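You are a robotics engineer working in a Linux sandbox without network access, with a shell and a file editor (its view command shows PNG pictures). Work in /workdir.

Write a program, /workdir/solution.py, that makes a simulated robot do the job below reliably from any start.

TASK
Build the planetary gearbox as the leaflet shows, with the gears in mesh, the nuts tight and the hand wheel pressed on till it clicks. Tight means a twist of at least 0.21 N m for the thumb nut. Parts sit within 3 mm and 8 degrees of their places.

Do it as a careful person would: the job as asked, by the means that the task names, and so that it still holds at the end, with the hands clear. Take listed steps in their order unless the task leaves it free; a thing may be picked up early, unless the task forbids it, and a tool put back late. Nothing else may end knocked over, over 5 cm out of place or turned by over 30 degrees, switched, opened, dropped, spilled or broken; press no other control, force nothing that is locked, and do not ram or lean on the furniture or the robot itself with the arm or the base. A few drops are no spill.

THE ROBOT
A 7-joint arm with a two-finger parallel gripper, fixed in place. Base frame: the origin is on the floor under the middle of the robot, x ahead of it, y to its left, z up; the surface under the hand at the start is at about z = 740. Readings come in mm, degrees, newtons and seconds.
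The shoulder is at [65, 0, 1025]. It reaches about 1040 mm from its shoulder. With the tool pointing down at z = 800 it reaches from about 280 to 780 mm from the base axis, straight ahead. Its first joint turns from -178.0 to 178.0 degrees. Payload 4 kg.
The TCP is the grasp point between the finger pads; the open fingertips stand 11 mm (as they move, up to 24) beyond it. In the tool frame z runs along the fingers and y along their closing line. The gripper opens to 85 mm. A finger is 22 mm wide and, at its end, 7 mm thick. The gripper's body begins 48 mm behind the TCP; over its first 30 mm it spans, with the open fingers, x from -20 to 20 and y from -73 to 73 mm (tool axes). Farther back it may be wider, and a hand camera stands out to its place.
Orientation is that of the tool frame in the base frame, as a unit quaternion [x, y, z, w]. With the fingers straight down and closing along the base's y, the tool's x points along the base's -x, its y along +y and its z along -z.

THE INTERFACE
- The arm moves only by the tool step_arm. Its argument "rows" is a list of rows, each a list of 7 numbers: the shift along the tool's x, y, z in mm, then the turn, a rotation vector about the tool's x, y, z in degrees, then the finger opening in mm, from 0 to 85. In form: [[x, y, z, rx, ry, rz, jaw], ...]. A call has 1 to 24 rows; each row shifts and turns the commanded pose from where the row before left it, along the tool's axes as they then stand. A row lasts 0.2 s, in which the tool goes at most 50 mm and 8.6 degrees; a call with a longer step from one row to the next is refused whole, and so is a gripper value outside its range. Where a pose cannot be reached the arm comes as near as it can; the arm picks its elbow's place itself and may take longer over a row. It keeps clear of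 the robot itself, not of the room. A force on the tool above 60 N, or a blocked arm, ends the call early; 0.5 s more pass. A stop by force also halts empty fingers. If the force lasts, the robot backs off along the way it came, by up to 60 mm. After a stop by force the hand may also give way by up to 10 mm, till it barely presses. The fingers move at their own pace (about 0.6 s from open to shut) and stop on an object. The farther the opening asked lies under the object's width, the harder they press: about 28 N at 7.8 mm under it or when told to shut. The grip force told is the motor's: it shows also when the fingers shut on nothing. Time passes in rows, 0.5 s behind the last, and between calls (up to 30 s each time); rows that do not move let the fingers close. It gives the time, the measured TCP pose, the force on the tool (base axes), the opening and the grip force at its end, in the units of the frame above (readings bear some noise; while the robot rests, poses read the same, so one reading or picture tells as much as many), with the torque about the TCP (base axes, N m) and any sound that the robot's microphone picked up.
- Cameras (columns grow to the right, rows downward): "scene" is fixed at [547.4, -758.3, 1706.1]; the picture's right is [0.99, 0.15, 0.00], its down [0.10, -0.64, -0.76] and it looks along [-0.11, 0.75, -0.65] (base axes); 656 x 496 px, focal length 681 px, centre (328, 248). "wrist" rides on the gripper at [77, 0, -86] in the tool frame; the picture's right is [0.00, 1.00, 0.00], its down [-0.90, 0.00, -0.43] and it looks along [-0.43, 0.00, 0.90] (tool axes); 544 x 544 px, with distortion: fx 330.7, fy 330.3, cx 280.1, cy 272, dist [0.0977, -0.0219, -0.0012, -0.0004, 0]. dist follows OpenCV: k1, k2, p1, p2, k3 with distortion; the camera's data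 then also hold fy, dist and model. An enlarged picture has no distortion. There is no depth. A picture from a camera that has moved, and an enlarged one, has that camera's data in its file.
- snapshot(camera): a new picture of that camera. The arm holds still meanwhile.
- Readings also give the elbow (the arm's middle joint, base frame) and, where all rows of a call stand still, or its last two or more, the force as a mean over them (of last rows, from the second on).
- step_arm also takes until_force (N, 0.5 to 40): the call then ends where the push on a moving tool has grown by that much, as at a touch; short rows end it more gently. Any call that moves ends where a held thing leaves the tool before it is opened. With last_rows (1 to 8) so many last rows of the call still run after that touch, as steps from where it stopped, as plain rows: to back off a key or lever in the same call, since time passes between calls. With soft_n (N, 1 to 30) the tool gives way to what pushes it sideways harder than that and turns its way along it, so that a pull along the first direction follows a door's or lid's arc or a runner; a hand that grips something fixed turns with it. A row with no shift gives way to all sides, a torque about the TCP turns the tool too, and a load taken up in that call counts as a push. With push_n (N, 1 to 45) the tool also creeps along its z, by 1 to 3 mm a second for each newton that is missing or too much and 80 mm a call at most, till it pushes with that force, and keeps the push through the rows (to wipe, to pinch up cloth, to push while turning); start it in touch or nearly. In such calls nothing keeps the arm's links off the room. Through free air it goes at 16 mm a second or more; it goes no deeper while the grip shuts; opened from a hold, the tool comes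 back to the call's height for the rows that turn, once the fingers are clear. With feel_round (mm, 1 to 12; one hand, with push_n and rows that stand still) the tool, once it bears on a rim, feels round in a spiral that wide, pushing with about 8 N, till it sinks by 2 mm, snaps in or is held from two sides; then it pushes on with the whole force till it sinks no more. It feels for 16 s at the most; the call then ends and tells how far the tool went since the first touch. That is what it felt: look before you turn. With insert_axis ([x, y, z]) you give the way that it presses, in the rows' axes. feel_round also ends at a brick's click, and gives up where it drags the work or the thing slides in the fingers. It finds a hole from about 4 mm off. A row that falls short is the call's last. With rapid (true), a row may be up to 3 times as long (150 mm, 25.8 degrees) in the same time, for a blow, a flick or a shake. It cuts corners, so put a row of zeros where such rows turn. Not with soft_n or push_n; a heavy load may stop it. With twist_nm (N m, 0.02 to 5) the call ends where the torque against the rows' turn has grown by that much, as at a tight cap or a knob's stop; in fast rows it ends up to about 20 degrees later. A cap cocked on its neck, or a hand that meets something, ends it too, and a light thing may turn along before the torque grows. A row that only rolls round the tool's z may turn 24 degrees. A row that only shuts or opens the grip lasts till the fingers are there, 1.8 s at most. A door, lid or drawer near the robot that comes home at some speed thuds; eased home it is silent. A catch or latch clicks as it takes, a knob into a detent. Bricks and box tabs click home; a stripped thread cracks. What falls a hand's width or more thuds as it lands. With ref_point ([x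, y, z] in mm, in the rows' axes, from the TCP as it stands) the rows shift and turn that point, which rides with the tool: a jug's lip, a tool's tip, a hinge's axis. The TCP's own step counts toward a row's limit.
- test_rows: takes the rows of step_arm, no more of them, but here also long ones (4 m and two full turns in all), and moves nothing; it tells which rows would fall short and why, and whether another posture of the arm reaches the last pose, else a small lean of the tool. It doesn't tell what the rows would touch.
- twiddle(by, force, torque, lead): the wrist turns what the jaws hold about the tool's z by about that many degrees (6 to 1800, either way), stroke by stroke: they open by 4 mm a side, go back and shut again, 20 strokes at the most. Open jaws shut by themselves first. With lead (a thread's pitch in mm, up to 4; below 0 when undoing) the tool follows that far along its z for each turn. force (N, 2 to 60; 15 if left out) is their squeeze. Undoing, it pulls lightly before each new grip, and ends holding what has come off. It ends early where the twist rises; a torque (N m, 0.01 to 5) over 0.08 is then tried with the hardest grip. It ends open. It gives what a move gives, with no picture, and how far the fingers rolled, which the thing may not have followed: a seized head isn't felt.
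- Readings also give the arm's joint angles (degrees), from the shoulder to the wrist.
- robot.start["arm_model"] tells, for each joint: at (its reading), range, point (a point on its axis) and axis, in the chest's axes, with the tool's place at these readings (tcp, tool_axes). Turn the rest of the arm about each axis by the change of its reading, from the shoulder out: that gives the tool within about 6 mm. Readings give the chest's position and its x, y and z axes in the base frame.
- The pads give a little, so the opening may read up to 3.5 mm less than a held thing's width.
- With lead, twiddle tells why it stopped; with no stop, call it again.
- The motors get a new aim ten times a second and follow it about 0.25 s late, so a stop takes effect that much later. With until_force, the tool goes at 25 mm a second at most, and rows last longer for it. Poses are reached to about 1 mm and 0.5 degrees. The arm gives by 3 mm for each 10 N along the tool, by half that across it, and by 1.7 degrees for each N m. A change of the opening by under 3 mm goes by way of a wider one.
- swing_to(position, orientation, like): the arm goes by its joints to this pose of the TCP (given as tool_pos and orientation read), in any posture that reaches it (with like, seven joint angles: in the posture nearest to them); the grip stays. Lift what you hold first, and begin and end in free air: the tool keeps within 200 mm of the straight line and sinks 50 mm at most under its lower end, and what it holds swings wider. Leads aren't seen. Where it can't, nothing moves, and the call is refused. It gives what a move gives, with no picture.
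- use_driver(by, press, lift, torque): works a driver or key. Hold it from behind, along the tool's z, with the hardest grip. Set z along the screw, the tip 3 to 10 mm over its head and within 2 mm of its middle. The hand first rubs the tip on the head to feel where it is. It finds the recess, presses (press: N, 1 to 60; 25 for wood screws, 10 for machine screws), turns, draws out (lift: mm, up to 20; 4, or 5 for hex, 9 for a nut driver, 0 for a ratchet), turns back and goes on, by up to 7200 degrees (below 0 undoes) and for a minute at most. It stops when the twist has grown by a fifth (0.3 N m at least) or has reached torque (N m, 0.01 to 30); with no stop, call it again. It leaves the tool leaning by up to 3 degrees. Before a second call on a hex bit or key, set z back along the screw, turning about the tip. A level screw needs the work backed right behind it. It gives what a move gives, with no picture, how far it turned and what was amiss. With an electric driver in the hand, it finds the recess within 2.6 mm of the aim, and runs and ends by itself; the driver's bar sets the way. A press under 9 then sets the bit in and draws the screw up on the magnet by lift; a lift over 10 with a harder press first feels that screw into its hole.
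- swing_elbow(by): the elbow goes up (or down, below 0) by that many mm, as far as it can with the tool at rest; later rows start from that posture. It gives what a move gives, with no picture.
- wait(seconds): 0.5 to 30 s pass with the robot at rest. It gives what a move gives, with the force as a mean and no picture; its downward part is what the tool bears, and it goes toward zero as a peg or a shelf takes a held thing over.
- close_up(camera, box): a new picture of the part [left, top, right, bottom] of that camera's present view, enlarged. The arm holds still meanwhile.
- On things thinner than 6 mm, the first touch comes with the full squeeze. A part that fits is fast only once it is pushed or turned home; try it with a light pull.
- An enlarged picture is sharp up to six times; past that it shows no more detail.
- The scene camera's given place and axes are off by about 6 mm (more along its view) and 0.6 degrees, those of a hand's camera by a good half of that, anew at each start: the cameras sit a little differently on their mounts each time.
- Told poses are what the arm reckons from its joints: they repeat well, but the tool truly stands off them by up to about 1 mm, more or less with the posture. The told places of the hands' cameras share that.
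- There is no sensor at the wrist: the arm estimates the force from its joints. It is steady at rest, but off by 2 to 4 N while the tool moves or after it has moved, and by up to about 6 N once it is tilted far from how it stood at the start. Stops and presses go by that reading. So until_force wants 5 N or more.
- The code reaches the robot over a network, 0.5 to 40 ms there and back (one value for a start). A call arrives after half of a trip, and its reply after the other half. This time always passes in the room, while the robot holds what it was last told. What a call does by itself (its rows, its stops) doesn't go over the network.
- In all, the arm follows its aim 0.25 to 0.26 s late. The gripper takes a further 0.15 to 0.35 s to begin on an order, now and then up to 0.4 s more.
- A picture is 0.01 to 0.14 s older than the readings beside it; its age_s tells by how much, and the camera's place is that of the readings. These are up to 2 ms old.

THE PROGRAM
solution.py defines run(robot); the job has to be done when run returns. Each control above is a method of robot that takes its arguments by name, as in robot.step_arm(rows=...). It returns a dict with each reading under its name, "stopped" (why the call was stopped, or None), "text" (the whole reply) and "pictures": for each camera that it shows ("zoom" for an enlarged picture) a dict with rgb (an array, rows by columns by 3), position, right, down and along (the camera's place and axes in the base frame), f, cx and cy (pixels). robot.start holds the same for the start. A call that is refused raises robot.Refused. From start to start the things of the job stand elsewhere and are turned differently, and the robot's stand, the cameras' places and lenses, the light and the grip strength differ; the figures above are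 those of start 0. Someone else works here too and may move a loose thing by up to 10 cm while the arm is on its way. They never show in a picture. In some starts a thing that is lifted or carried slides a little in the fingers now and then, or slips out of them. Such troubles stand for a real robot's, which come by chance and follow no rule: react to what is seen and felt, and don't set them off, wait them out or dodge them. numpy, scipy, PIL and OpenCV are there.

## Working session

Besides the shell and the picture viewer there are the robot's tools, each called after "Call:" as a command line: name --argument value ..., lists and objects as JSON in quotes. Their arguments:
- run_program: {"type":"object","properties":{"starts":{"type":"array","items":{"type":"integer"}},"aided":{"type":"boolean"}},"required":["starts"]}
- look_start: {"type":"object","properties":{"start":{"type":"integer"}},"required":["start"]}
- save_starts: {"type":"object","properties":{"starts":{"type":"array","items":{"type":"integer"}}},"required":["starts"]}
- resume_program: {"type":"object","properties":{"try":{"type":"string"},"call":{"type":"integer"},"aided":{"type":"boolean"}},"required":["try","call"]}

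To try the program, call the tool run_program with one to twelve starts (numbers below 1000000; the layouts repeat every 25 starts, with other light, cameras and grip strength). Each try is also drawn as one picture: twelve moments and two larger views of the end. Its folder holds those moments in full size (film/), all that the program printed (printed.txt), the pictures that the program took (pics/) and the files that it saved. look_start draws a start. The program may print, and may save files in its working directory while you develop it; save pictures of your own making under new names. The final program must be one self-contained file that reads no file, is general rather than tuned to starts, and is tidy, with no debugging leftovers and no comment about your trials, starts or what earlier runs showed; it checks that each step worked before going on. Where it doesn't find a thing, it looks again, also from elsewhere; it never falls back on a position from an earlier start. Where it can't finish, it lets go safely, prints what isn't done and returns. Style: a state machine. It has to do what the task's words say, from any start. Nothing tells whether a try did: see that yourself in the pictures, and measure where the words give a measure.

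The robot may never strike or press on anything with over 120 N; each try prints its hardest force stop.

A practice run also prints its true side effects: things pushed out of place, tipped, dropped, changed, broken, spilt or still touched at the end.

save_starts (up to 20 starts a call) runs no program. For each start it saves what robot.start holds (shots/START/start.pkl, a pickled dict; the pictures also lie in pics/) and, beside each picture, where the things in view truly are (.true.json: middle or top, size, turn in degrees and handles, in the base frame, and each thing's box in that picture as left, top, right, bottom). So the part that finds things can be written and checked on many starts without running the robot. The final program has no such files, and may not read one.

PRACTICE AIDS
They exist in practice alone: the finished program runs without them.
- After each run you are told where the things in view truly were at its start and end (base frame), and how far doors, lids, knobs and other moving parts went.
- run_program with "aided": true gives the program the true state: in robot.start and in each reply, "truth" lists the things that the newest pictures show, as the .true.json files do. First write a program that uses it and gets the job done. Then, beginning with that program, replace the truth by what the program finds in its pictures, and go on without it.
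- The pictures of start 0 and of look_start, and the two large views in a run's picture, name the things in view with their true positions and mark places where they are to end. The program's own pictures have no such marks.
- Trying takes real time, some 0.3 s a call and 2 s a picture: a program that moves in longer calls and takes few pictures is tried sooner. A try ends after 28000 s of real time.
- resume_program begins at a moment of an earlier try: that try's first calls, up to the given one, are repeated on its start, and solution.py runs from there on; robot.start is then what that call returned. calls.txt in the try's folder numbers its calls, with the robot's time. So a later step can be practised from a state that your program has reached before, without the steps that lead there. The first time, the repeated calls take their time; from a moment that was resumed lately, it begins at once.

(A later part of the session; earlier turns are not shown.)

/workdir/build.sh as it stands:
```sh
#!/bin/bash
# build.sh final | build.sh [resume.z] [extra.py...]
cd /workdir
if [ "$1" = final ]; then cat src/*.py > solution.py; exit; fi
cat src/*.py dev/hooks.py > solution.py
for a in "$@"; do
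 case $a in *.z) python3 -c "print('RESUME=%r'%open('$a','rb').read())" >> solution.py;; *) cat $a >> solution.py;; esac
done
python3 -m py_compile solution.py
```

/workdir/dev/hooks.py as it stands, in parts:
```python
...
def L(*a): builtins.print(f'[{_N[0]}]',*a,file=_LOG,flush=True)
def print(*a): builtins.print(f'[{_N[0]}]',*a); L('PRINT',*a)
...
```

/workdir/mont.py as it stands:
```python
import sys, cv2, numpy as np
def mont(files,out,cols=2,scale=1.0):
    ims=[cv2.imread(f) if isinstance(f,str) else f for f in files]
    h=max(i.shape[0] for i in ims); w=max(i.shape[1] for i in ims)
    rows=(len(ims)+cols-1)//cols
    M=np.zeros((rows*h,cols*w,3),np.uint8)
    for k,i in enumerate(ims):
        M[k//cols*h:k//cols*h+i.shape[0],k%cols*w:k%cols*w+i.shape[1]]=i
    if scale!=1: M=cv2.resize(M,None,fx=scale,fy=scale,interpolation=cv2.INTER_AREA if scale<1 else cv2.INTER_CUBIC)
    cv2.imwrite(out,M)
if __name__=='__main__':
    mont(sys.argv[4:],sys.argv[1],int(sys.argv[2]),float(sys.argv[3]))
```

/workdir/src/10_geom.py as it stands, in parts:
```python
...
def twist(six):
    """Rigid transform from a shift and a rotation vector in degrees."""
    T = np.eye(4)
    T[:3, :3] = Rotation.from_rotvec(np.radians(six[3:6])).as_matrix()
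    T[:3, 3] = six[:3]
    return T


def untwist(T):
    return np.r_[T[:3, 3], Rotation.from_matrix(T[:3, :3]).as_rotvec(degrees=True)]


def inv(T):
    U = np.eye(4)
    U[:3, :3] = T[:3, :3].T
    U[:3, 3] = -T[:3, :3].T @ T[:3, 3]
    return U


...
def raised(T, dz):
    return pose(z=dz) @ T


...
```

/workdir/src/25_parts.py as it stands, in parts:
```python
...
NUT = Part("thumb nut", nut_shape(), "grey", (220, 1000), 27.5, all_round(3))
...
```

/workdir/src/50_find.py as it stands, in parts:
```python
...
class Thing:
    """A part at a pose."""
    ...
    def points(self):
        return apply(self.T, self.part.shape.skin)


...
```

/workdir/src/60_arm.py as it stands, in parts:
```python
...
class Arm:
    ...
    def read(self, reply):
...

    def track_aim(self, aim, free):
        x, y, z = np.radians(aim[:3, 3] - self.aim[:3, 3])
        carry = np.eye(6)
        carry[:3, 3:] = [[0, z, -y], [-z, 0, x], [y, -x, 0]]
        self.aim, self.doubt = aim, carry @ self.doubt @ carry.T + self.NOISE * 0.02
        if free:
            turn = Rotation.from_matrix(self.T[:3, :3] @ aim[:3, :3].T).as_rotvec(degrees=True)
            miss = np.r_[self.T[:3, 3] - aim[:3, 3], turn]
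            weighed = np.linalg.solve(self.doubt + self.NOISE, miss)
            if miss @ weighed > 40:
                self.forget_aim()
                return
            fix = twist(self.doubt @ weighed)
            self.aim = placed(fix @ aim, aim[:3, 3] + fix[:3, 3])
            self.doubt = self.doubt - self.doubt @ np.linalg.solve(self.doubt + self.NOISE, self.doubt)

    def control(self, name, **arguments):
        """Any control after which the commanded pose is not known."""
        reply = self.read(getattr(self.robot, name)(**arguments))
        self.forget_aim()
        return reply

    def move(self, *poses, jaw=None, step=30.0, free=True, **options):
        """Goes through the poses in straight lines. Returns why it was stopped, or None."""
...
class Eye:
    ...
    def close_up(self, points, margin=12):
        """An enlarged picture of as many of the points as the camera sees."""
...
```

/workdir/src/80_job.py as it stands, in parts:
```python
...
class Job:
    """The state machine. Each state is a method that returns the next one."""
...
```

```bash
cd /workdir && awk -F'[][]' '($2>=316 && $2<=345)' runs/009_start0/dev.log | cut -c1-380; echo ......; awk -F'[][]' '($2>=382 && $2<=402)' runs/009_start0/dev.log | cut -c1-420
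```

```text
[316]   wait ['mean force: [-2.32, 1.65, -1.18]']
[317]    fit measure spacer q=0.94 [229.7  343.94 740.  ] yaw 2.77 tilt 0.00 d [ 0.06 -0.02  0.    0.    0.   -2.07]
[318]   mv1  t=458.1 [229.0, 343.0, 790.7] F [-2.6, 1.0, -0.2] M [-0.26, -0.46, -0.08] w 33.7 0.0 q [50, 35, -19, 117, 22, 30, -21] 
[319]   mv4 {'until_force': 8} t=459.4 [229.1, 343.9, 777.7] F [-2.5, 1.1, 0.4] M [-0.11, -0.53, -0.16] w 33.7 0.1 q [51, 37, -18, 118, 22, 28, -22] 
[320]   mv2  t=460.8 [228.9, 343.8, 778.7] F [-2.0, 2.0, 2.6] M [-0.15, -0.51, -0.13] w 17.7 26.2 q [50, 37, -18, 118, 22, 28, -22] mean force: [-1.9, 1.52, 1.8]
[321]   mv2  t=461.7 [229.2, 343.6, 790.8] F [-2.3, 0.2, -1.7] M [-0.03, -0.54, -0.07] w 17.7 26.4 q [50, 35, -19, 117, 21, 30, -21] 
[321] STATE carry (9, 'spacer') real 247
[322]   mv11  t=464.6 [326.7, 489.4, 869.2] F [-2.9, 1.6, -1.8] M [-0.24, -0.58, -0.17] w 17.7 26.3 q [56, 43, -9, 77, 8, 61, -52] 
[322] STATE aim (9, 'spacer') real 248
[323]   wait ['mean force: [-3.43, 0.92, -1.81]']
[324]    fit look_at_load spacer q=0.17 [324.97 488.73 842.34] yaw -44.68 tilt 0.74 d [-0.14  0.53  0.08  0.07 -0.29  0.  ]
[324] PRINT spacer: not recognised in the fingers
[324] STATE set_down (9, 'spacer') real 250
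[325]   mv11  t=469.0 [244.9, 549.6, 779.2] F [-1.4, 1.2, -0.5] M [-0.1, -0.32, -0.1] w 17.7 25.9 q [65, 53, -13, 75, 14, 53, -51] 
[326]   wait ['mean force: [-2.16, 0.89, -0.9]']
[327]    fit look_at_load spacer q=0.19 [247.35 551.56 751.55] yaw -30.16 tilt 0.56 d [-0.04  0.5  -0.04  0.1  -0.19 -0.  ]
[328]   mv1  t=471.2 [245.2, 550.5, 778.7] F [-3.6, -2.0, 10.1] M [-0.14, -0.74, -0.3] w 17.7 26.3 q [64, 54, -13, 75, 13, 53, -51] 
[329]   mv7 {'until_force': 6} t=472.6 [245.4, 550.7, 778.7] F [-2.3, 1.5, -0.6] M [-0.25, -0.54, -0.25] w 17.7 26.5 q [64, 53, -13, 75, 13, 53, -51] stopped in row 4: TOUCH
[330]   mv2  t=474.1 [245.7, 549.6, 778.6] F [-1.7, 1.8, 0.3] M [-0.23, -0.41, -0.16] w 26.9 0.1 q [64, 53, -13, 76, 13, 53, -51] mean force: [-2.06, 1.89, 0.09]
[331]   mv4  t=475.5 [244.9, 549.7, 808.6] F [-2.5, 0.4, -0.9] M [0.01, -0.48, -0.18] w 26.9 0.0 q [64, 51, -14, 74, 13, 56, -50] 
[331] STATE locate (9, 'spacer') real 255
[332]   mv9  t=478.0 [234.0, 515.8, 867.0] F [-0.9, 1.4, -1.3] M [-0.22, -0.39, -0.2] w 85.3 0.1 q [58, 44, -25, 80, 20, 61, -14] 
[333]   wait ['mean force: [-1.15, 1.59, -0.65]']
[335]    fit measure spacer q=0.98 [245.51 549.66 740.  ] yaw -1.98 tilt 0.00 d [0.01 0.01 0.   0.   0.   0.35]
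[335] STATE grasp (9, 'spacer') real 257
[336]   mv4  t=482.2 [245.8, 549.3, 797.2] F [-1.2, 1.2, 0.3] M [-0.1, -0.32, -0.12] w 34.3 0.0 q [60, 53, -23, 74, 22, 57, -13] 
[337]   wait ['mean force: [-1.96, 0.89, -0.63]']
[338]    fit measure spacer q=0.94 [245.34 549.61 740.  ] yaw -3.83 tilt 0.00 d [-0.17 -0.05  0.    0.    0.   -1.86]
[339]   mv1  t=484.6 [245.1, 549.7, 788.5] F [-1.2, 0.8, -0.1] M [-0.14, -0.4, -0.14] w 34.3 0.1 q [60, 54, -22, 75, 22, 55, -15] 
[340]   mv5 {'until_force': 8} t=486.1 [245.2, 549.1, 767.0] F [-0.8, 2.3, -0.8] M [-0.43, -0.25, -0.12] w 34.3 0.0 q [60, 56, -21, 76, 22, 53, -15] 
[341]   mv2  t=487.5 [245.3, 549.2, 767.0] F [-0.6, 1.9, -0.1] M [-0.26, -0.23, -0.19] w 17.7 22.9 q [60, 56, -21, 76, 22, 53, -15] mean force: [-0.94, 2.12, -0.04]
[342]   mv2  t=488.4 [245.3, 549.9, 779.0] F [-2.2, 1.1, -0.7] M [-0.16, -0.58, -0.07] w 17.7 22.5 q [60, 55, -22, 75, 22, 54, -15] 
[342] STATE carry (9, 'spacer') real 260
[343]   mv17  t=492.5 [327.5, 489.2, 870.7] F [-0.2, 1.4, -0.8] M [-0.21, -0.22, -0.21] w 17.7 22.6 q [54, 43, -12, 77, 10, 61, -48] 
[343] STATE aim (9, 'spacer') real 262
[344]   wait ['mean force: [-2.01, 1.3, -0.83]']
[345]    fit look_at_load spacer q=0.89 [327.51 489.38 843.68] yaw -54.76 tilt 0.36 d [-0.02  0.58  0.77 -0.11  0.08  0.  ]
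......
[382]   mv11  t=546.1 [511.8, 399.5, 798.4] F [0.2, 1.9, -0.9] M [-0.24, -0.12, -0.07] w 34.3 0.1 q [40, 53, -3, 69, 3, 58, -55] 
[383]   wait ['mean force: [-0.8, 1.95, -1.74]']
[384]    fit measure spacer q=0.95 [510.18 398.64 740.  ] yaw 1.27 tilt 0.00 d [ 0.15  0.09  0.    0.    0.   -1.8 ]
[385]   mv1  t=548.4 [510.4, 398.1, 788.5] F [-1.4, 2.0, 0.4] M [-0.26, -0.26, -0.13] w 34.3 0.1 q [40, 54, -2, 70, 2, 56, -57] 
[386]   mv5 {'until_force': 8} t=550.1 [510.2, 398.6, 767.9] F [-3.5, 1.4, -1.5] M [-0.21, -0.68, -0.01] w 34.3 0.2 q [40, 56, -2, 70, 2, 54, -57] 
[387]   mv2  t=551.4 [510.2, 398.6, 768.0] F [-4.1, 1.9, -1.6] M [-0.27, -0.7, -0.02] w 17.7 21.8 q [40, 56, -2, 70, 2, 54, -57] mean force: [-4.08, 1.47, -1.47]
[388]   mv2  t=552.4 [510.2, 398.4, 776.5] F [-1.7, 0.8, -1.0] M [-0.07, -0.37, -0.2] w 17.7 21.8 q [40, 55, -2, 70, 2, 55, -57] 
[388] STATE carry (11, 'spacer') real 290
[389]   mv22  t=557.5 [425.4, 387.8, 845.3] F [6.8, -3.9, 1.5] M [-0.22, -0.67, -0.25] w 17.7 22.7 q [37, 43, -17, 85, 14, 54, -9] 
[389] STATE aim (11, 'spacer') real 293
[390]   wait ['mean force: [7.04, -3.86, 1.62]']
[391]    fit look_at_load spacer q=0.89 [425.4  388.18 817.86] yaw 64.62 tilt 0.25 d [0.09 0.03 0.08 0.38 0.38 0.  ]
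[392]    fit find_seat plate q=0.95 [346.73 417.29 740.51] yaw 45.08 tilt 0.00 d [ 0.36 -0.25  0.27  0.    0.    0.08]
[392] STATE insert (11, 'spacer') real 294
[392]    load [ 0.3  -0.24 27.33  0.27 -0.46  0.  ] target [   0.      0.      0.     -0.     -0.   -160.08]
[393]   mv10  t=561.7 [287.7, 367.8, 858.5] F [-1.9, 0.4, -2.5] M [-0.1, -0.4, -0.17] w 17.7 22.1 q [45, 32, -18, 104, 13, 46, -19] 
[394]   mv23 {'until_force': 9} t=563.8 [288.3, 366.7, 848.4] F [-2.3, 1.5, -1.4] M [-0.32, -0.31, -0.09] w 17.7 22.5 q [46, 32, -18, 105, 14, 44, -20] stopped in row 8: TOUCH
[395]   mv3  t=565.0 [288.5, 366.8, 858.3] F [-2.1, 0.6, -1.4] M [-0.16, -0.56, -0.25] w 17.7 22.2 q [45, 31, -18, 105, 13, 46, -20] 
[395] PRINT spacer: stuck 43.6 mm above its seat
[395] STATE carry (11, 'spacer') real 297
[396]   mv3  t=566.3 [293.1, 364.6, 870.2] F [-0.1, 1.4, -0.4] M [-0.11, -0.23, -0.32] w 17.7 22.1 q [45, 30, -18, 104, 13, 47, -19] 
[396] STATE aim (11, 'spacer') real 298
[397]   wait ['mean force: [-0.57, 1.19, -1.0]']
[398]    fit look_at_load spacer q=0.90 [293.29 364.91 842.34] yaw 64.97 tilt 0.21 d [ 0.    0.05  0.03 -0.13  0.29 -0.  ]
[399]    fit find_seat plate q=0.92 [346.47 417.18 739.87] yaw 45.01 tilt 0.00 d [-0.26  0.1  -0.65  0.    0.   -0.07]
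[399] STATE insert (11, 'spacer') real 300
[399]    load [ 0.29 -0.29 27.3   0.07 -0.71  0.  ] target [   0.      0.      0.     -0.     -0.   -159.93]
[400]   mv2  t=568.9 [293.5, 363.9, 857.4] F [-1.6, 2.0, -1.2] M [-0.27, -0.27, -0.14] w 17.7 21.7 q [45, 31, -18, 105, 13, 45, -20] 
[401]   mv23 {'until_force': 9} t=574.0 [293.7, 364.9, 805.2] F [-2.8, 1.8, 4.1] M [-0.41, -0.45, -0.35] w 17.7 22.1 q [47, 37, -15, 108, 16, 37, -22] 
[402]   mv2  t=575.6 [293.5, 364.8, 805.2] F [-1.9, 3.3, -0.8] M [-0.44, -0.45, -0.3] w 26.9 0.0 q [47, 37, -15, 108, 16, 37, -22] mean force: [-2.13, 2.88, -1.03]
```

```bash
cd /workdir && sed -n '76,84p;318,322p;388,391p' runs/009_start0/calls.txt | cut -c1-900; cat runs/009_start0/printed.txt | head -30
```

```text
76 116.8 s step_arm
77 118.3 s step_arm
78 119.7 s step_arm
79 120.6 s step_arm
80 126.1 s step_arm
81 131.4 s step_arm
82 133.3 s step_arm
83 134.6 s wait
84 134.6 s close_up
318 458.1 s step_arm
319 459.4 s step_arm
320 460.8 s step_arm
321 461.7 s step_arm
322 464.6 s step_arm
388 552.4 s step_arm
389 557.5 s step_arm
390 558.7 s wait
391 558.8 s close_up
[90] planet bush: stuck 32.2 mm above its seat
[324] spacer: not recognised in the fingers
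[395] spacer: stuck 43.6 mm above its seat
[447] not done: thumb nut, thumb nut, thumb nut, hand wheel
```

```bash
cd /workdir && cat dev/show.py; cat dev/lib.py; python3 dev/show.py 009 84 93 324 391
```

```text
exec(open('/workdir/dev/lib.py').read())
def loadv(run,n):
    d=pickle.load(open(f'{run}/v{n:04d}.pkl','rb')); v=View(dict(d['meta'],rgb=cv2.imdecode(d['png'],1)),d['mount'],d['tool']); v.blockers=[(Hand(d['w']),d['tool'])]; v.truth=d['truth']; v.w=d['w']; return v
def fits(run):
    out=[]
    with open(f'{run}/fits.pkl','rb') as f:
        try:
            while 1: out.append(pickle.load(f))
        except EOFError: return out
SH={p.name:p.shape for p in PARTS}; SH['plate']=PLATE
if sys.argv[0].endswith('show.py'):
    run=glob.glob('/workdir/runs/'+sys.argv[1]+'*')[0]; F=fits(run); ims=[]
    for n in map(int,sys.argv[2:]):
        fs=[f for f in F if f[0]==n]; best={}
        for f in fs: best[(f[2],)+tuple(np.round(f[4][:2,3]/30))]=f
        im=draw(loadv(run,n),[(SH[f[2]],f[4]) for f in best.values()],scale=0.75); cv2.putText(im,str(n),(4,16),0,.6,(0,255,255),2); ims.append(im)
    mont(ims,'/workdir/tmp/a.png',min(4,len(ims)))
import glob,sys,pickle,json
sys.path.insert(0,'/workdir')
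for _f in sorted(glob.glob('/workdir/src/*.py')): exec(compile(open(_f).read(),_f,'exec'))
from mont import mont
np.set_printoptions(precision=2,suppress=True,linewidth=170)
def draw(v,items,others=(),scale=1,col=(255,0,255)):
    im=cv2.resize(v.rgb[...,::-1],None,fx=scale,fy=scale,interpolation=cv2.INTER_CUBIC)
    for sh,T in items:
        p,t=v.edges(sh,T,others)
        for u in (v.project(apply(T,p))+.5)*scale-.5: im[int(round(u[1])),int(round(u[0]))]=col
    return im
def ortho(v,T,z,half,res):
    g=np.arange(-half,half+1e-6,1/res); X,Y=np.meshgrid(g,-g)
    return sample(v.rgb[...,::-1],v.project(apply(T,np.stack([X,Y,0*X+z],-1))))
```

View /workdir/tmp/a.png

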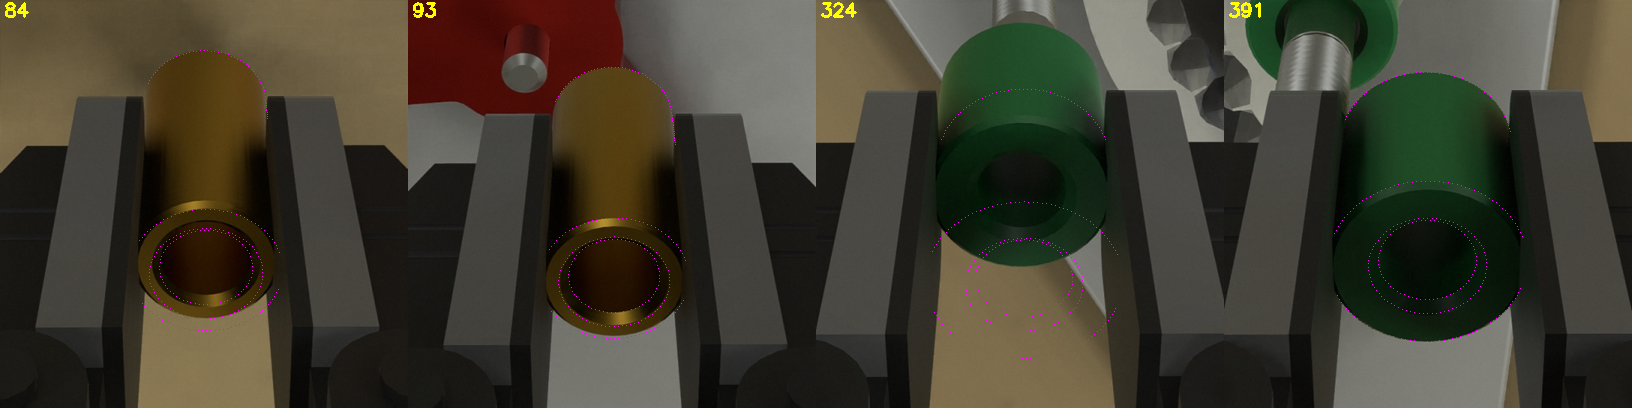

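```bash
cd /workdir && grep -E "mv|swing" runs/009_start0/dev.log | sed -E 's/F \[[^]]*\] M \[[^]]*\]//' | cut -c1-150 | sed -n '1,75p'
```

```text
[1]   mv4  t=1.5 [88.5, 450.9, 1130.0]  w 85.3 0.1 q [86, 19, -1, 68, 0, 93, 94] 
[2]   swing_to  t=6.9 [348.0, 333.0, 1130.0]  w 85.3 0.0 q [53, 17, 6, 70, -2, 93, 2] 
[3]   mv8  t=9.8 [536.5, 35.6, 1080.3]  w 85.3 0.0 q [21, 17, 23, 81, -8, 75, 6] 
[6]   mv6  t=13.6 [458.2, 268.6, 1079.8]  w 85.3 0.1 q [40, 17, 9, 80, -3, 75, 3] 
[9]   mv6  t=16.7 [267.8, 431.4, 1079.6]  w 85.3 0.0 q [62, 17, -3, 80, 1, 75, -1] 
[12]   mv6  t=19.7 [24.7, 478.3, 1081.0]  w 85.3 0.0 q [82, 18, -17, 80, 6, 75, -5] 
[15]   mv6  t=22.8 [-30.6, 713.7, 1080.5]  w 85.3 0.1 q [92, 42, -14, 45, 11, 69, -5] 
[18]   mv7  t=26.8 [266.9, 690.1, 1080.2]  w 85.3 0.0 q [70, 41, -9, 46, 8, 68, -4] 
[21]   mv7  t=30.0 [529.0, 545.9, 1080.6]  w 85.3 0.0 q [47, 41, -5, 46, 4, 68, -2] 
[24]   mv7  t=33.4 [710.3, 305.9, 1079.3]  w 85.3 0.1 q [25, 41, 0, 46, 0, 68, 0] 
[27]   mv7  t=37.4 [780.0, 16.3, 1080.9]  w 85.3 0.1 q [3, 41, 5, 46, -4, 68, 2] 
[30]   mv5  t=41.0 [573.4, 83.8, 1039.9]  w 85.3 0.2 q [12, 30, 4, 68, -2, 82, 1] 
[31]   mv18  t=45.8 [336.3, 429.7, 889.0]  w 85.3 0.0 q [66, 36, 14, 87, -10, 58, -104] 
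[34]   mv10  t=49.7 [276.4, 417.6, 915.2]  w 85.3 0.0 q [62, 29, 0, 93, 0, 58, -62] 
[37]   mv11  t=53.7 [336.8, 405.1, 875.1]  w 85.3 0.1 q [47, 36, -14, 92, 10, 54, -8] 
[40]   mv11  t=57.8 [370.1, 352.8, 915.1]  w 85.3 0.0 q [29, 32, -30, 93, 18, 60, 46] 
[43]   mv10  t=61.6 [360.3, 414.9, 889.9]  w 85.3 0.2 q [30, 43, -42, 85, 30, 64, 88] 
[46]   mv18  t=77.9 [256.4, 218.6, 906.2]  w 85.3 0.0 q [32, 11, -18, 125, 5, 44, -5] 
[50]   mv5  t=83.1 [261.1, 218.0, 815.0]  w 38.4 0.1 q [35, 25, -15, 132, 14, 25, -4] 
[53]   mv1  t=85.5 [261.2, 218.1, 807.5]  w 38.4 0.1 q [36, 26, -14, 132, 15, 24, -4] 
[54]   mv9 {'until_force': 8} t=87.8 [261.5, 217.7, 765.6]  w 38.4 0.1 q [40, 33, -9, 134, 18, 14, -7] 
[55]   mv2  t=89.1 [261.5, 217.7, 765.7]  w 22.1 25.1 q [40, 33, -8, 134, 18, 14, -8] mean force: [-1.9, 1.58, -1.97]
[56]   mv2  t=90.1 [261.4, 217.5, 778.0]  w 22.1 25.6 q [39, 31, -10, 134, 18, 17, -7] 
[57]   mv17  t=94.0 [353.2, 390.9, 869.0]  w 22.1 24.9 q [35, 38, -29, 92, 21, 55, 34] 
[61]   mv6  t=97.6 [353.9, 389.6, 808.8]  w 22.1 25.8 q [37, 43, -26, 96, 24, 46, 32] 
[62]   mv14 {'until_force': 9} t=101.2 [353.7, 389.0, 777.5]  w 22.1 26.1 q [38, 46, -24, 97, 26, 42, 31] stopped in row 14: TOUCH
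[63]   mv2  t=102.7 [353.7, 389.1, 777.5]  w 31.6 0.1 q [38, 46, -24, 97, 26, 42, 31] mean force: [-3.71, 2.23, 1.57]
[64]   mv3  t=103.9 [354.2, 389.7, 807.8]  w 31.6 0.1 q [37, 44, -26, 96, 24, 46, 32] 
[65]   mv2  t=104.8 [354.2, 389.1, 867.3]  w 31.6 0.0 q [35, 38, -29, 93, 21, 54, 34] 
[66]   mv1  t=106.1 [359.4, 370.0, 867.4]  w 84.7 0.0 q [33, 37, -29, 95, 21, 54, 36] 
[69]   mv16  t=111.3 [494.9, -20.9, 870.9]  w 84.7 0.1 q [-3, 29, 0, 104, 0, 48, 0] 
[73]   mv5  t=114.6 [531.4, -20.6, 809.2]  w 30.3 0.0 q [-2, 39, 2, 100, -1, 42, -5] 
[76]   mv1  t=116.8 [530.9, -20.6, 799.8]  w 30.3 0.0 q [-2, 40, 2, 100, -1, 40, -5] 
[77]   mv5 {'until_force': 8} t=118.3 [531.1, -20.7, 777.7]  w 30.3 0.0 q [-2, 42, 1, 101, -1, 37, -5] 
[78]   mv2  t=119.7 [531.0, -20.7, 777.6]  w 13.6 22.5 q [-2, 42, 1, 101, -1, 37, -5] mean force: [-1.52, 2.37, 0.49]
[79]   mv2  t=120.6 [530.9, -20.9, 780.0]  w 13.6 23.2 q [-2, 42, 1, 101, -1, 38, -5] 
[80]   mv24  t=126.1 [528.0, -0.7, 781.9]  w 13.6 23.5 q [-59, 65, -46, 134, 15, -29, 11] 
[81]   mv24  t=131.4 [515.5, 65.9, 784.0]  w 13.6 23.0 q [-17, 44, -32, 107, 30, 33, 26] 
[82]   mv7  t=133.3 [509.1, 87.5, 784.7]  w 13.6 23.2 q [-10, 45, -32, 103, 34, 42, 30] 
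[87]   mv24  t=140.7 [381.9, 411.8, 831.9]  w 13.6 23.0 q [34, 46, -30, 87, 26, 54, -3] 
[88]   mv3  t=141.8 [371.1, 439.3, 833.7]  w 13.6 22.2 q [38, 48, -31, 83, 27, 57, -5] 
[89]   mv17 {'until_force': 9} t=143.7 [371.1, 439.7, 826.4]  w 13.6 22.6 q [38, 48, -30, 83, 27, 56, -5] stopped in row 7: TOUCH
[90]   mv2  t=144.7 [371.3, 438.7, 832.5]  w 13.6 22.7 q [38, 48, -31, 83, 27, 57, -5] 
[91]   mv4  t=146.1 [371.5, 440.0, 875.7]  w 13.6 22.9 q [37, 44, -32, 80, 25, 63, -3] 
[96]   mv4  t=149.5 [371.3, 440.2, 835.9]  w 13.6 22.7 q [38, 47, -31, 83, 26, 57, -5] 
[97]   mv17 {'until_force': 9} t=153.4 [372.0, 441.7, 798.2]  w 13.6 23.0 q [38, 50, -29, 85, 28, 52, -6] 
[98]   mv2  t=155.6 [371.9, 441.6, 798.2]  w 22.8 0.0 q [38, 50, -29, 85, 28, 52, -6] mean force: [-2.45, 2.05, -0.61]
[99]   mv3  t=156.7 [371.5, 441.1, 825.2]  w 22.8 0.1 q [38, 48, -30, 84, 26, 55, -5] 
[100]   mv2  t=157.7 [371.5, 440.2, 867.4]  w 22.8 0.1 q [37, 44, -31, 81, 24, 60, -3] 
[101]   mv1  t=158.9 [364.6, 422.0, 867.0]  w 85.3 0.2 q [36, 42, -32, 86, 24, 58, -3] 
[104]   mv12  t=163.4 [557.5, 158.5, 870.0]  w 85.3 0.1 q [6, 40, -19, 85, 15, 57, -12] 
[108]   mv4  t=167.3 [592.5, 169.7, 807.1]  w 30.3 0.1 q [8, 49, -17, 80, 16, 54, -12] 
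[111]   mv1  t=169.6 [592.4, 169.7, 799.1]  w 30.3 0.1 q [8, 50, -17, 80, 16, 52, -12] 
[112]   mv6 {'until_force': 8} t=171.5 [592.3, 169.2, 773.4]  w 30.3 0.1 q [9, 52, -16, 81, 17, 50, -12] 
[113]   mv2  t=173.0 [592.2, 169.5, 773.5]  w 13.6 21.5 q [9, 52, -16, 81, 17, 50, -12] mean force: [-1.6, 0.67, 1.04]
[114]   mv2  t=174.0 [592.2, 169.4, 785.9]  w 13.6 22.3 q [9, 51, -16, 81, 16, 51, -12] 
[115]   mv24  t=179.4 [342.7, 413.7, 876.1]  w 13.6 21.7 q [44, 37, -19, 89, 14, 56, -47] 
[116]   mv3  t=180.6 [311.6, 427.0, 876.7]  w 13.6 22.3 q [47, 37, -19, 90, 13, 55, -51] 
[121]   mv4  t=184.1 [311.2, 425.9, 832.7]  w 13.6 22.3 q [48, 40, -18, 93, 15, 49, -52] 
[122]   mv17 {'until_force': 9} t=188.1 [310.5, 426.0, 793.8]  w 13.6 22.3 q [50, 44, -16, 95, 16, 43, -53] 
[123]   mv2  t=189.4 [310.7, 426.2, 791.8]  w 22.8 0.0 q [49, 44, -16, 95, 16, 44, -53] mean force: [-2.39, 1.11, 0.52]
[124]   mv3  t=190.6 [310.9, 425.7, 822.6]  w 22.8 0.0 q [48, 41, -18, 94, 16, 48, -52] 
[125]   mv2  t=191.5 [310.4, 426.2, 868.6]  w 22.8 0.1 q [47, 37, -19, 91, 14, 54, -51] 
[126]   mv1  t=193.0 [291.6, 419.2, 867.4]  w 85.3 0.1 q [49, 36, -19, 95, 14, 52, -53] 
[129]   mv19  t=199.0 [615.0, -53.4, 870.3]  w 85.3 0.1 q [-13, 44, -13, 77, 11, 61, -8] 
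[133]   mv4  t=202.7 [652.2, -56.0, 808.5]  w 29.6 0.1 q [-11, 52, -11, 70, 10, 58, -12] 
[136]   mv1  t=204.8 [651.7, -56.2, 799.6]  w 29.6 0.1 q [-11, 53, -10, 71, 10, 57, -12] 
[137]   mv6 {'until_force': 8} t=206.6 [652.2, -55.8, 773.0]  w 29.6 0.1 q [-10, 55, -10, 72, 10, 54, -12] 
[138]   mv2  t=207.9 [652.4, -55.8, 774.3]  w 13.9 27.0 q [-10, 55, -10, 72, 10, 54, -12] mean force: [-1.85, 2.62, -1.0]
[139]   mv2  t=208.9 [651.8, -56.0, 785.3]  w 13.9 26.8 q [-10, 54, -10, 71, 10, 55, -12] 
[140]   mv24  t=214.3 [497.2, 281.0, 875.5]  w 13.9 27.1 q [20, 42, -24, 82, 20, 63, 1] 
[141]   mv11  t=217.1 [357.0, 378.8, 875.3]  w 13.9 26.9 q [31, 38, -34, 93, 25, 56, 7] 
[146]   mv4  t=220.7 [355.6, 381.5, 834.2]  w 13.9 26.3 q [32, 42, -32, 95, 27, 51, 5] 
[147]   mv17 {'until_force': 9} t=224.7 [355.7, 381.4, 794.4]  w 13.9 26.5 q [34, 46, -30, 97, 29, 45, 3] 
[148]   mv2  t=226.2 [355.7, 381.4, 794.6]  w 22.8 0.1 q [34, 46, -30, 97, 29, 46, 3] mean force: [-1.68, 0.32, 0.01]
```

```bash
cd /workdir && cat > /tmp/t.py <<'E'
exec(open('/workdir/dev/lib.py').read())
aim=twist([1,2,3,10,20,30.])
for k in range(40):
    leg0=aim; leg1=aim@twist([1,0,0,0,0,1.]); aim=aim@inv(leg0)@leg1
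    if k>26: print(k,np.linalg.det(aim[:3,:3]))
    if k>34: break
E
python3 /tmp/t.py
python3 - <<'E'
import re
p='/workdir/src/60_arm.py'; s=open(p).read()
s=s.replace("""    def track_aim(self, aim, free):
""","""    def track_aim(self, aim, free):
        aim = twist(untwist(aim))
""")
open(p,'w').write(s)
E
cat > dev/x1.py <<'E'
def _screw(self):
    arm=self.arm
    for k in range(5):
        r=arm.control('twiddle',by=1800,lead=1.25,force=15,torque=0.3)
        L(r['text']); L({k:v for k,v in r.items() if k not in('text','pictures','truth')})
        if r['stopped']: break
    arm.move(raised(arm.aim,40),step=10)
    self.eye.close_up(Thing(NUT,self.target).points(),margin=30)
    return None
_screw.__name__='screw'
Job.screw=_screw
E
./build.sh runs/009_start0/s0447_screw.z dev/x1.py
```

```text
27 1.011211355623994
28 1.0340125595624476
29 1.105547588883964
30 1.3512394783299602
31 2.467158071714725
32 15.01726786350286
33 3386.669231073291
34 38843499200.500725
35 5.860774866353583e+31
```

Call:
resume_program --try "009_start0" --call 447

```text
start 0: the program ran to its end; ended at 824 s after 7 calls; force stops 0; side effects: none; picture: runs/010_start0/film.png
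truly, at the start (base frame, mm): planet carrier middle [272.0, 249.0, 759.0], turned 28.0 degrees; ring gear middle [218.0, 629.0, 748.0], turned 100.0 degrees; sun gear middle [-80.0, 690.0, 773.0], turned 26.0 degrees; bearing bridge middle [625.0, 336.0, 744.0], turned 137.0 degrees; planet gear middle [102.0, 446.0, 755.0], turned -49.0 degrees; planet bush middle [531.0, -20.0, 755.0], turned -143.0 degrees; spacer middle [389.0, 268.0, 750.0], turned 162.0 degrees; planet gear middle [163.0, 399.0, 755.0], turned 108.0 degrees; planet bush middle [593.0, 170.0, 755.0], turned 98.0 degrees; spacer middle [230.0, 344.0, 750.0], turned 84.0 degrees; planet gear middle [110.0, 783.0, 755.0], turned -163.0 degrees; planet bush middle [653.0, -55.0, 755.0], turned -126.0 degrees; spacer middle [511.0, 399.0, 750.0], turned 176.0 degrees; thumb nut middle [368.0, 167.0, 747.0], turned -41.0 degrees; thumb nut middle [714.0, 125.0, 747.0], turned 35.0 degrees; thumb nut middle [417.0, 221.0, 747.0], turned -63.0 degrees
truly, at the end (base frame, mm): planet carrier middle [337.0, 420.0, 771.0], turned 75.0 degrees; ring gear middle [355.0, 415.0, 769.0], turned 75.0 degrees; sun gear middle [346.0, 418.0, 795.0], turned -2.0 degrees; bearing bridge middle [341.0, 435.0, 802.0], turned -165.0 degrees; planet gear middle [311.0, 427.0, 776.0], turned -135.0 degrees; planet bush middle [372.0, 443.0, 776.0], turned -65.0 degrees; spacer middle [418.0, 398.0, 787.0], turned -107.0 degrees; planet gear middle [372.0, 443.0, 776.0], turned 106.0 degrees; planet bush middle [311.0, 427.0, 776.0], turned 99.0 degrees; spacer middle [327.0, 489.0, 787.0], turned -2.0 degrees; planet gear middle [355.0, 383.0, 776.0], turned -165.0 degrees; planet bush middle [355.0, 383.0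, 776.0], turned -35.0 degrees; spacer middle [294.0, 365.0, 787.0], turned -120.0 degrees; thumb nut middle [327.0, 489.0, 813.0], turned -159.0 degrees; thumb nut middle [714.0, 125.0, 747.0], turned 35.0 degrees; thumb nut middle [417.0, 221.0, 747.0], turned -63.0 degrees
```

```bash
cd /workdir && grep -n "twist(untwist" src/60_arm.py; cat runs/010_start0/dev.log | cut -c1-700; cat runs/010_start0/calls.txt | tail -8; ls runs/010_start0 runs/010_start0/pics
```

```text
38:        aim = twist(untwist(aim))
[448] STATE screw (13, 'thumb nut') real 208
[449]   twiddle {'by': 1800, 'lead': 1.25, 'force': 15, 'torque': 0.3} t=696.7 [327.2, 488.8, 839.3] F [-2.4, 0.5, -0.8] M [0.0, -0.5, -0.28] w 41.1 0.0 q [81, 48, 36, 81, -29, 60, -176] mean force: [-2.3, 0.11, -0.69] | fingers rolled: 790.0 | strokes: 5
[449] clock: 696.7
tool_pos: [327.2, 488.8, 839.3]
orientation: [-0.382, 0.924, -0.004, 0.009]
wrist_force: [-2.4, 0.5, -0.8]
mean force: [-2.3, 0.11, -0.69]
torque: [0.0, -0.5, -0.28]
width: 41.1
finger_force: 0.0
joint angles: [81.2, 47.9, 35.9, 80.8, -28.8, 60.0, -175.5]
elbow: [114.0, 310.0, 1304.0]
chest position: [0.1, 0.0, 1024.8]
chest axes: [[1.0, 0.0, 0.0], [0.0, 1.0, 0.0], [0.0, 0.0, 1.0]]
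fingers rolled: 790.0
strokes: 5
[449] {'stopped': None, 'clock': 696.7, 'tool_pos': [327.2, 488.8, 839.3], 'orientation': [-0.382, 0.924, -0.004, 0.009], 'wrist_force': [-2.4, 0.5, -0.8], 'mean force': [-2.3, 0.11, -0.69], 'torque': [0.0, -0.5, -0.28], 'width': 41.1, 'finger_force': 0.0, 'joint angles': [81.2, 47.9, 35.9, 80.8, -28.8, 60.0, -175.5], 'elbow': [114.0, 310.0, 1304.0], 'chest position': [0.1, 0.0, 1024.8], 'chest axes': [[1.0, 0.0, 0.0], [0.0, 1.0, 0.0], [0.0, 0.0, 1.0]], 'fingers rolled': 790.0, 'strokes': 5}
[450]   twiddle {'by': 1800, 'lead': 1.25, 'force': 15, 'torque': 0.3} t=768.8 [326.5, 488.6, 836.9] F [-2.0, 1.1, -2.2] M [-0.1, -0.3, -0.15] w 41.1 0.1 q [81, 49, 37, 80, -30, 61, -175] mean force: [-1.6, 0.92, -2.32] | fingers rolled: 900.0 | strokes: 6
[450] clock: 768.8
tool_pos: [326.5, 488.6, 836.9]
orientation: [-0.379, 0.926, -0.007, 0.004]
wrist_force: [-2.0, 1.1, -2.2]
mean force: [-1.6, 0.92, -2.32]
torque: [-0.1, -0.3, -0.15]
width: 41.1
finger_force: 0.1
joint angles: [81.4, 48.6, 36.7, 80.2, -29.7, 61.1, -175.2]
elbow: [114.1, 314.0, 1300.1]
chest position: [0.1, 0.0, 1024.8]
chest axes: [[1.0, 0.0, 0.0], [0.0, 1.0, 0.0], [0.0, 0.0, 1.0]]
fingers rolled: 900.0
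strokes: 6
[450] {'stopped': None, 'clock': 768.8, 'tool_pos': [326.5, 488.6, 836.9], 'orientation': [-0.379, 0.926, -0.007, 0.004], 'wrist_force': [-2.0, 1.1, -2.2], 'mean force': [-1.6, 0.92, -2.32], 'torque': [-0.1, -0.3, -0.15], 'width': 41.1, 'finger_force': 0.1, 'joint angles': [81.4, 48.6, 36.7, 80.2, -29.7, 61.1, -175.2], 'elbow': [114.1, 314.0, 1300.1], 'chest position': [0.1, 0.0, 1024.8], 'chest axes': [[1.0, 0.0, 0.0], [0.0, 1.0, 0.0], [0.0, 0.0, 1.0]], 'fingers rolled': 900.0, 'strokes': 6}
[451]   twiddle {'by': 1800, 'lead': 1.25, 'force': 15, 'torque': 0.3} t=820.9 [327.1, 488.9, 834.8] F [-2.5, 1.8, -2.1] M [-0.29, -0.5, -0.05] w 41.1 0.1 q [67, 45, 9, 79, -6, 56, -81] mean force: [-2.39, 1.48, -2.36] | fingers rolled: 476.0 | strokes: 5 | stopped: the twist at the wrist rose to the torque asked for
[451] clock: 820.9
tool_pos: [327.1, 488.9, 834.8]
orientation: [0.979, -0.204, 0.01, 0.007]
wrist_force: [-2.5, 1.8, -2.1]
mean force: [-2.39, 1.48, -2.36]
torque: [-0.29, -0.5, -0.05]
width: 41.1
finger_force: 0.1
joint angles: [66.8, 45.3, 8.8, 79.0, -5.8, 56.5, -80.9]
elbow: [183.0, 274.1, 1320.1]
chest position: [0.1, 0.0, 1024.8]
chest axes: [[1.0, 0.0, 0.0], [0.0, 1.0, 0.0], [0.0, 0.0, 1.0]]
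fingers rolled: 476.0
strokes: 5
stopped: the twist at the wrist rose to the torque asked for
[451] {'stopped': 'the twist at the wrist rose to the torque asked for', 'clock': 820.9, 'tool_pos': [327.1, 488.9, 834.8], 'orientation': [0.979, -0.204, 0.01, 0.007], 'wrist_force': [-2.5, 1.8, -2.1], 'mean force': [-2.39, 1.48, -2.36], 'torque': [-0.29, -0.5, -0.05], 'width': 41.1, 'finger_force': 0.1, 'joint angles': [66.8, 45.3, 8.8, 79.0, -5.8, 56.5, -80.9], 'elbow': [183.0, 274.1, 1320.1], 'chest position': [0.1, 0.0, 1024.8], 'chest axes': [[1.0, 0.0, 0.0], [0.0, 1.0, 0.0], [0.0, 0.0, 1.0]], 'fingers rolled': 476.0, 'strokes': 5}
[452]   mv4  t=822.4 [328.2, 490.8, 869.4] F [-3.1, 1.6, -1.2] M [-0.26, -0.64, -0.22] w 17.3 0.0 q [67, 42, 9, 78, -6, 60, -81] stopped in row 4: the held thing left the tool; the commanded pose is now the measured one
[453]   wait ['mean force: [-2.76, 1.73, -2.19]']
447 635.7 s step_arm
448 636.8 s wait
449 696.7 s twiddle
450 768.8 s twiddle
451 820.9 s twiddle
452 822.4 s step_arm
453 823.6 s wait
454 823.6 s close_up
runs/010_start0:
calls.txt
dev.log
film
film.png
pics
printed.txt
s0448_screw.z
solution.py
v0454.pkl

runs/010_start0/pics:
504_zoom.json
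504_zoom.png
```

View /workdir/runs/010_start0/film.png

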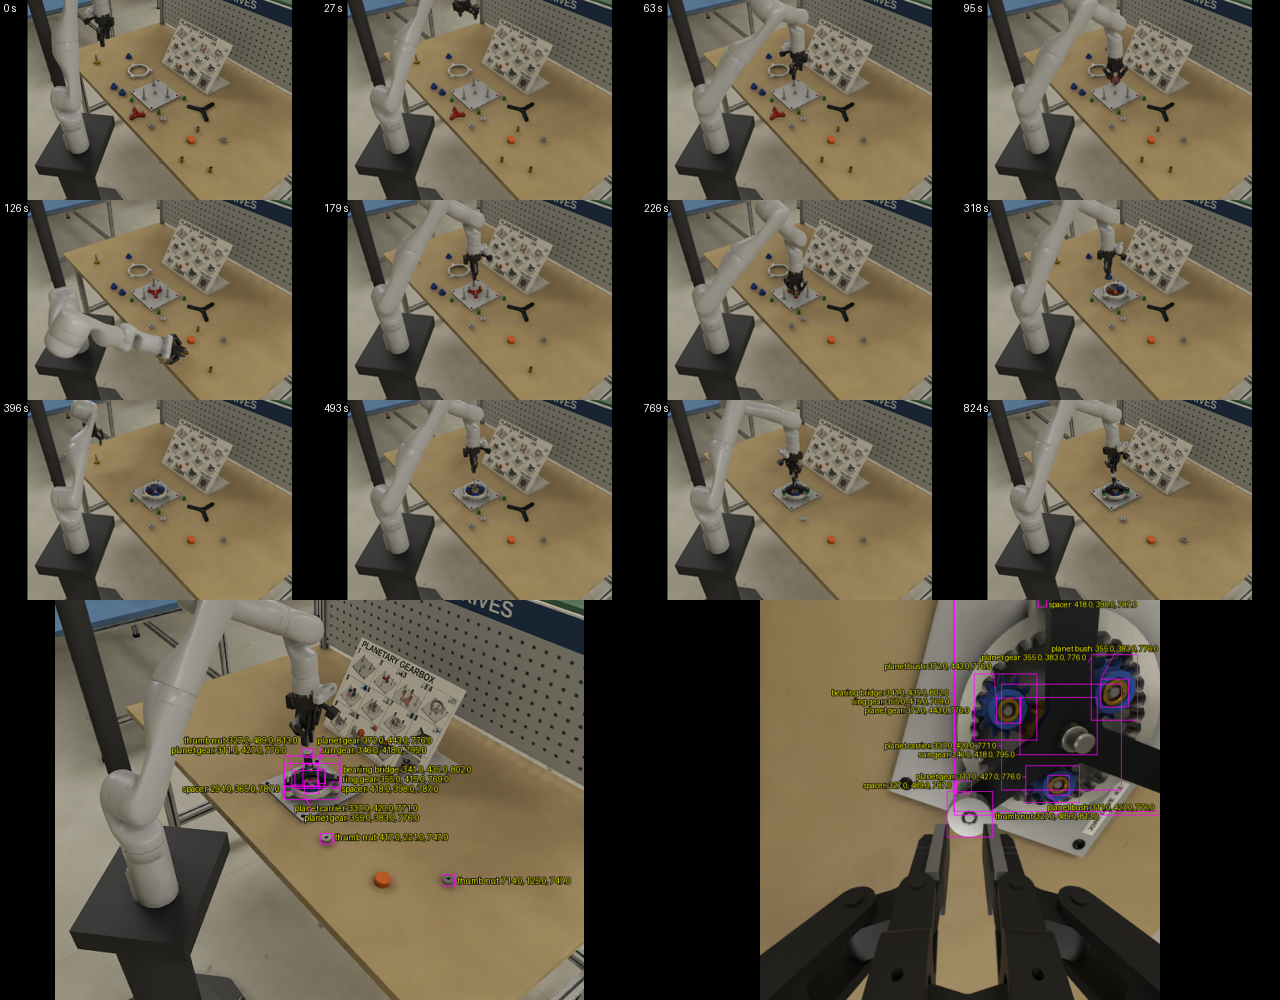

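```bash
cd /workdir && cat > dev/x1.py <<'E'
def _screw(self):
    arm=self.arm
    def show(tag):
        r=self.robot.snapshot(camera='wrist')
        L(tag,[t for t in r['truth'] if 'nut' in str(t)], f'real {time.time()-_T0:.0f}')
    for k in range(5):
        r=arm.control('twiddle',by=1800,lead=1.25,force=15,torque=0.15)
        show('run')
        if r['stopped']: break
    for tq in (0.21,0.21,0.3,0.3,0.4,0.5,0.5,0.7,1.0,1.5):
        r=arm.control('twiddle',by=120,lead=1.25,force=15,torque=tq)
        show(tq)
    arm.move(raised(arm.aim,40),step=10,jaw=41)
    self.eye.close_up(Thing(NUT,self.target).points(),margin=30)
    return None
_screw.__name__='screw'
Job.screw=_screw
E
./build.sh runs/009_start0/s0447_screw.z dev/x1.py
```

```text
(no output)
```

Call:
resume_program --try "009_start0" --call 447 --aided true

```text
start 0: the program ran to its end; ended at 988 s after 30 calls; force stops 0; side effects: none; picture: runs/011_start0/film.png
truly, at the start (base frame, mm): planet carrier middle [272.0, 249.0, 759.0], turned 28.0 degrees; ring gear middle [218.0, 629.0, 748.0], turned 100.0 degrees; sun gear middle [-80.0, 690.0, 773.0], turned 26.0 degrees; bearing bridge middle [625.0, 336.0, 744.0], turned 137.0 degrees; planet gear middle [102.0, 446.0, 755.0], turned -49.0 degrees; planet bush middle [531.0, -20.0, 755.0], turned -143.0 degrees; spacer middle [389.0, 268.0, 750.0], turned 162.0 degrees; planet gear middle [163.0, 399.0, 755.0], turned 108.0 degrees; planet bush middle [593.0, 170.0, 755.0], turned 98.0 degrees; spacer middle [230.0, 344.0, 750.0], turned 84.0 degrees; planet gear middle [110.0, 783.0, 755.0], turned -163.0 degrees; planet bush middle [653.0, -55.0, 755.0], turned -126.0 degrees; spacer middle [511.0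, 399.0, 750.0], turned 176.0 degrees; thumb nut middle [368.0, 167.0, 747.0], turned -41.0 degrees; thumb nut middle [714.0, 125.0, 747.0], turned 35.0 degrees; thumb nut middle [417.0, 221.0, 747.0], turned -63.0 degrees
truly, at the end (base frame, mm): planet carrier middle [337.0, 420.0, 771.0], turned 75.0 degrees; ring gear middle [355.0, 415.0, 769.0], turned 75.0 degrees; sun gear middle [346.0, 418.0, 795.0], turned -2.0 degrees; bearing bridge middle [341.0, 435.0, 802.0], turned -165.0 degrees; planet gear middle [311.0, 427.0, 776.0], turned -135.0 degrees; planet bush middle [372.0, 443.0, 776.0], turned -65.0 degrees; spacer middle [418.0, 398.0, 787.0], turned -107.0 degrees; planet gear middle [372.0, 443.0, 776.0], turned 106.0 degrees; planet bush middle [311.0, 427.0, 776.0], turned 99.0 degrees; spacer middle [327.0, 489.0, 787.0], turned -2.0 degrees; planet gear middle [355.0, 383.0, 776.0], turned -165.0 degrees; planet bush middle [355.0, 383.0, 776.0], turned -35.0 degrees; spacer middle [294.0, 365.0, 787.0], turned -120.0 degrees; thumb nut middle [327.0, 489.0, 813.0], turned -166.0 degrees; thumb nut middle [714.0, 125.0, 747.0], turned 35.0 degrees; thumb nut middle [417.0, 221.0, 747.0], turned -63.0 degrees
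```

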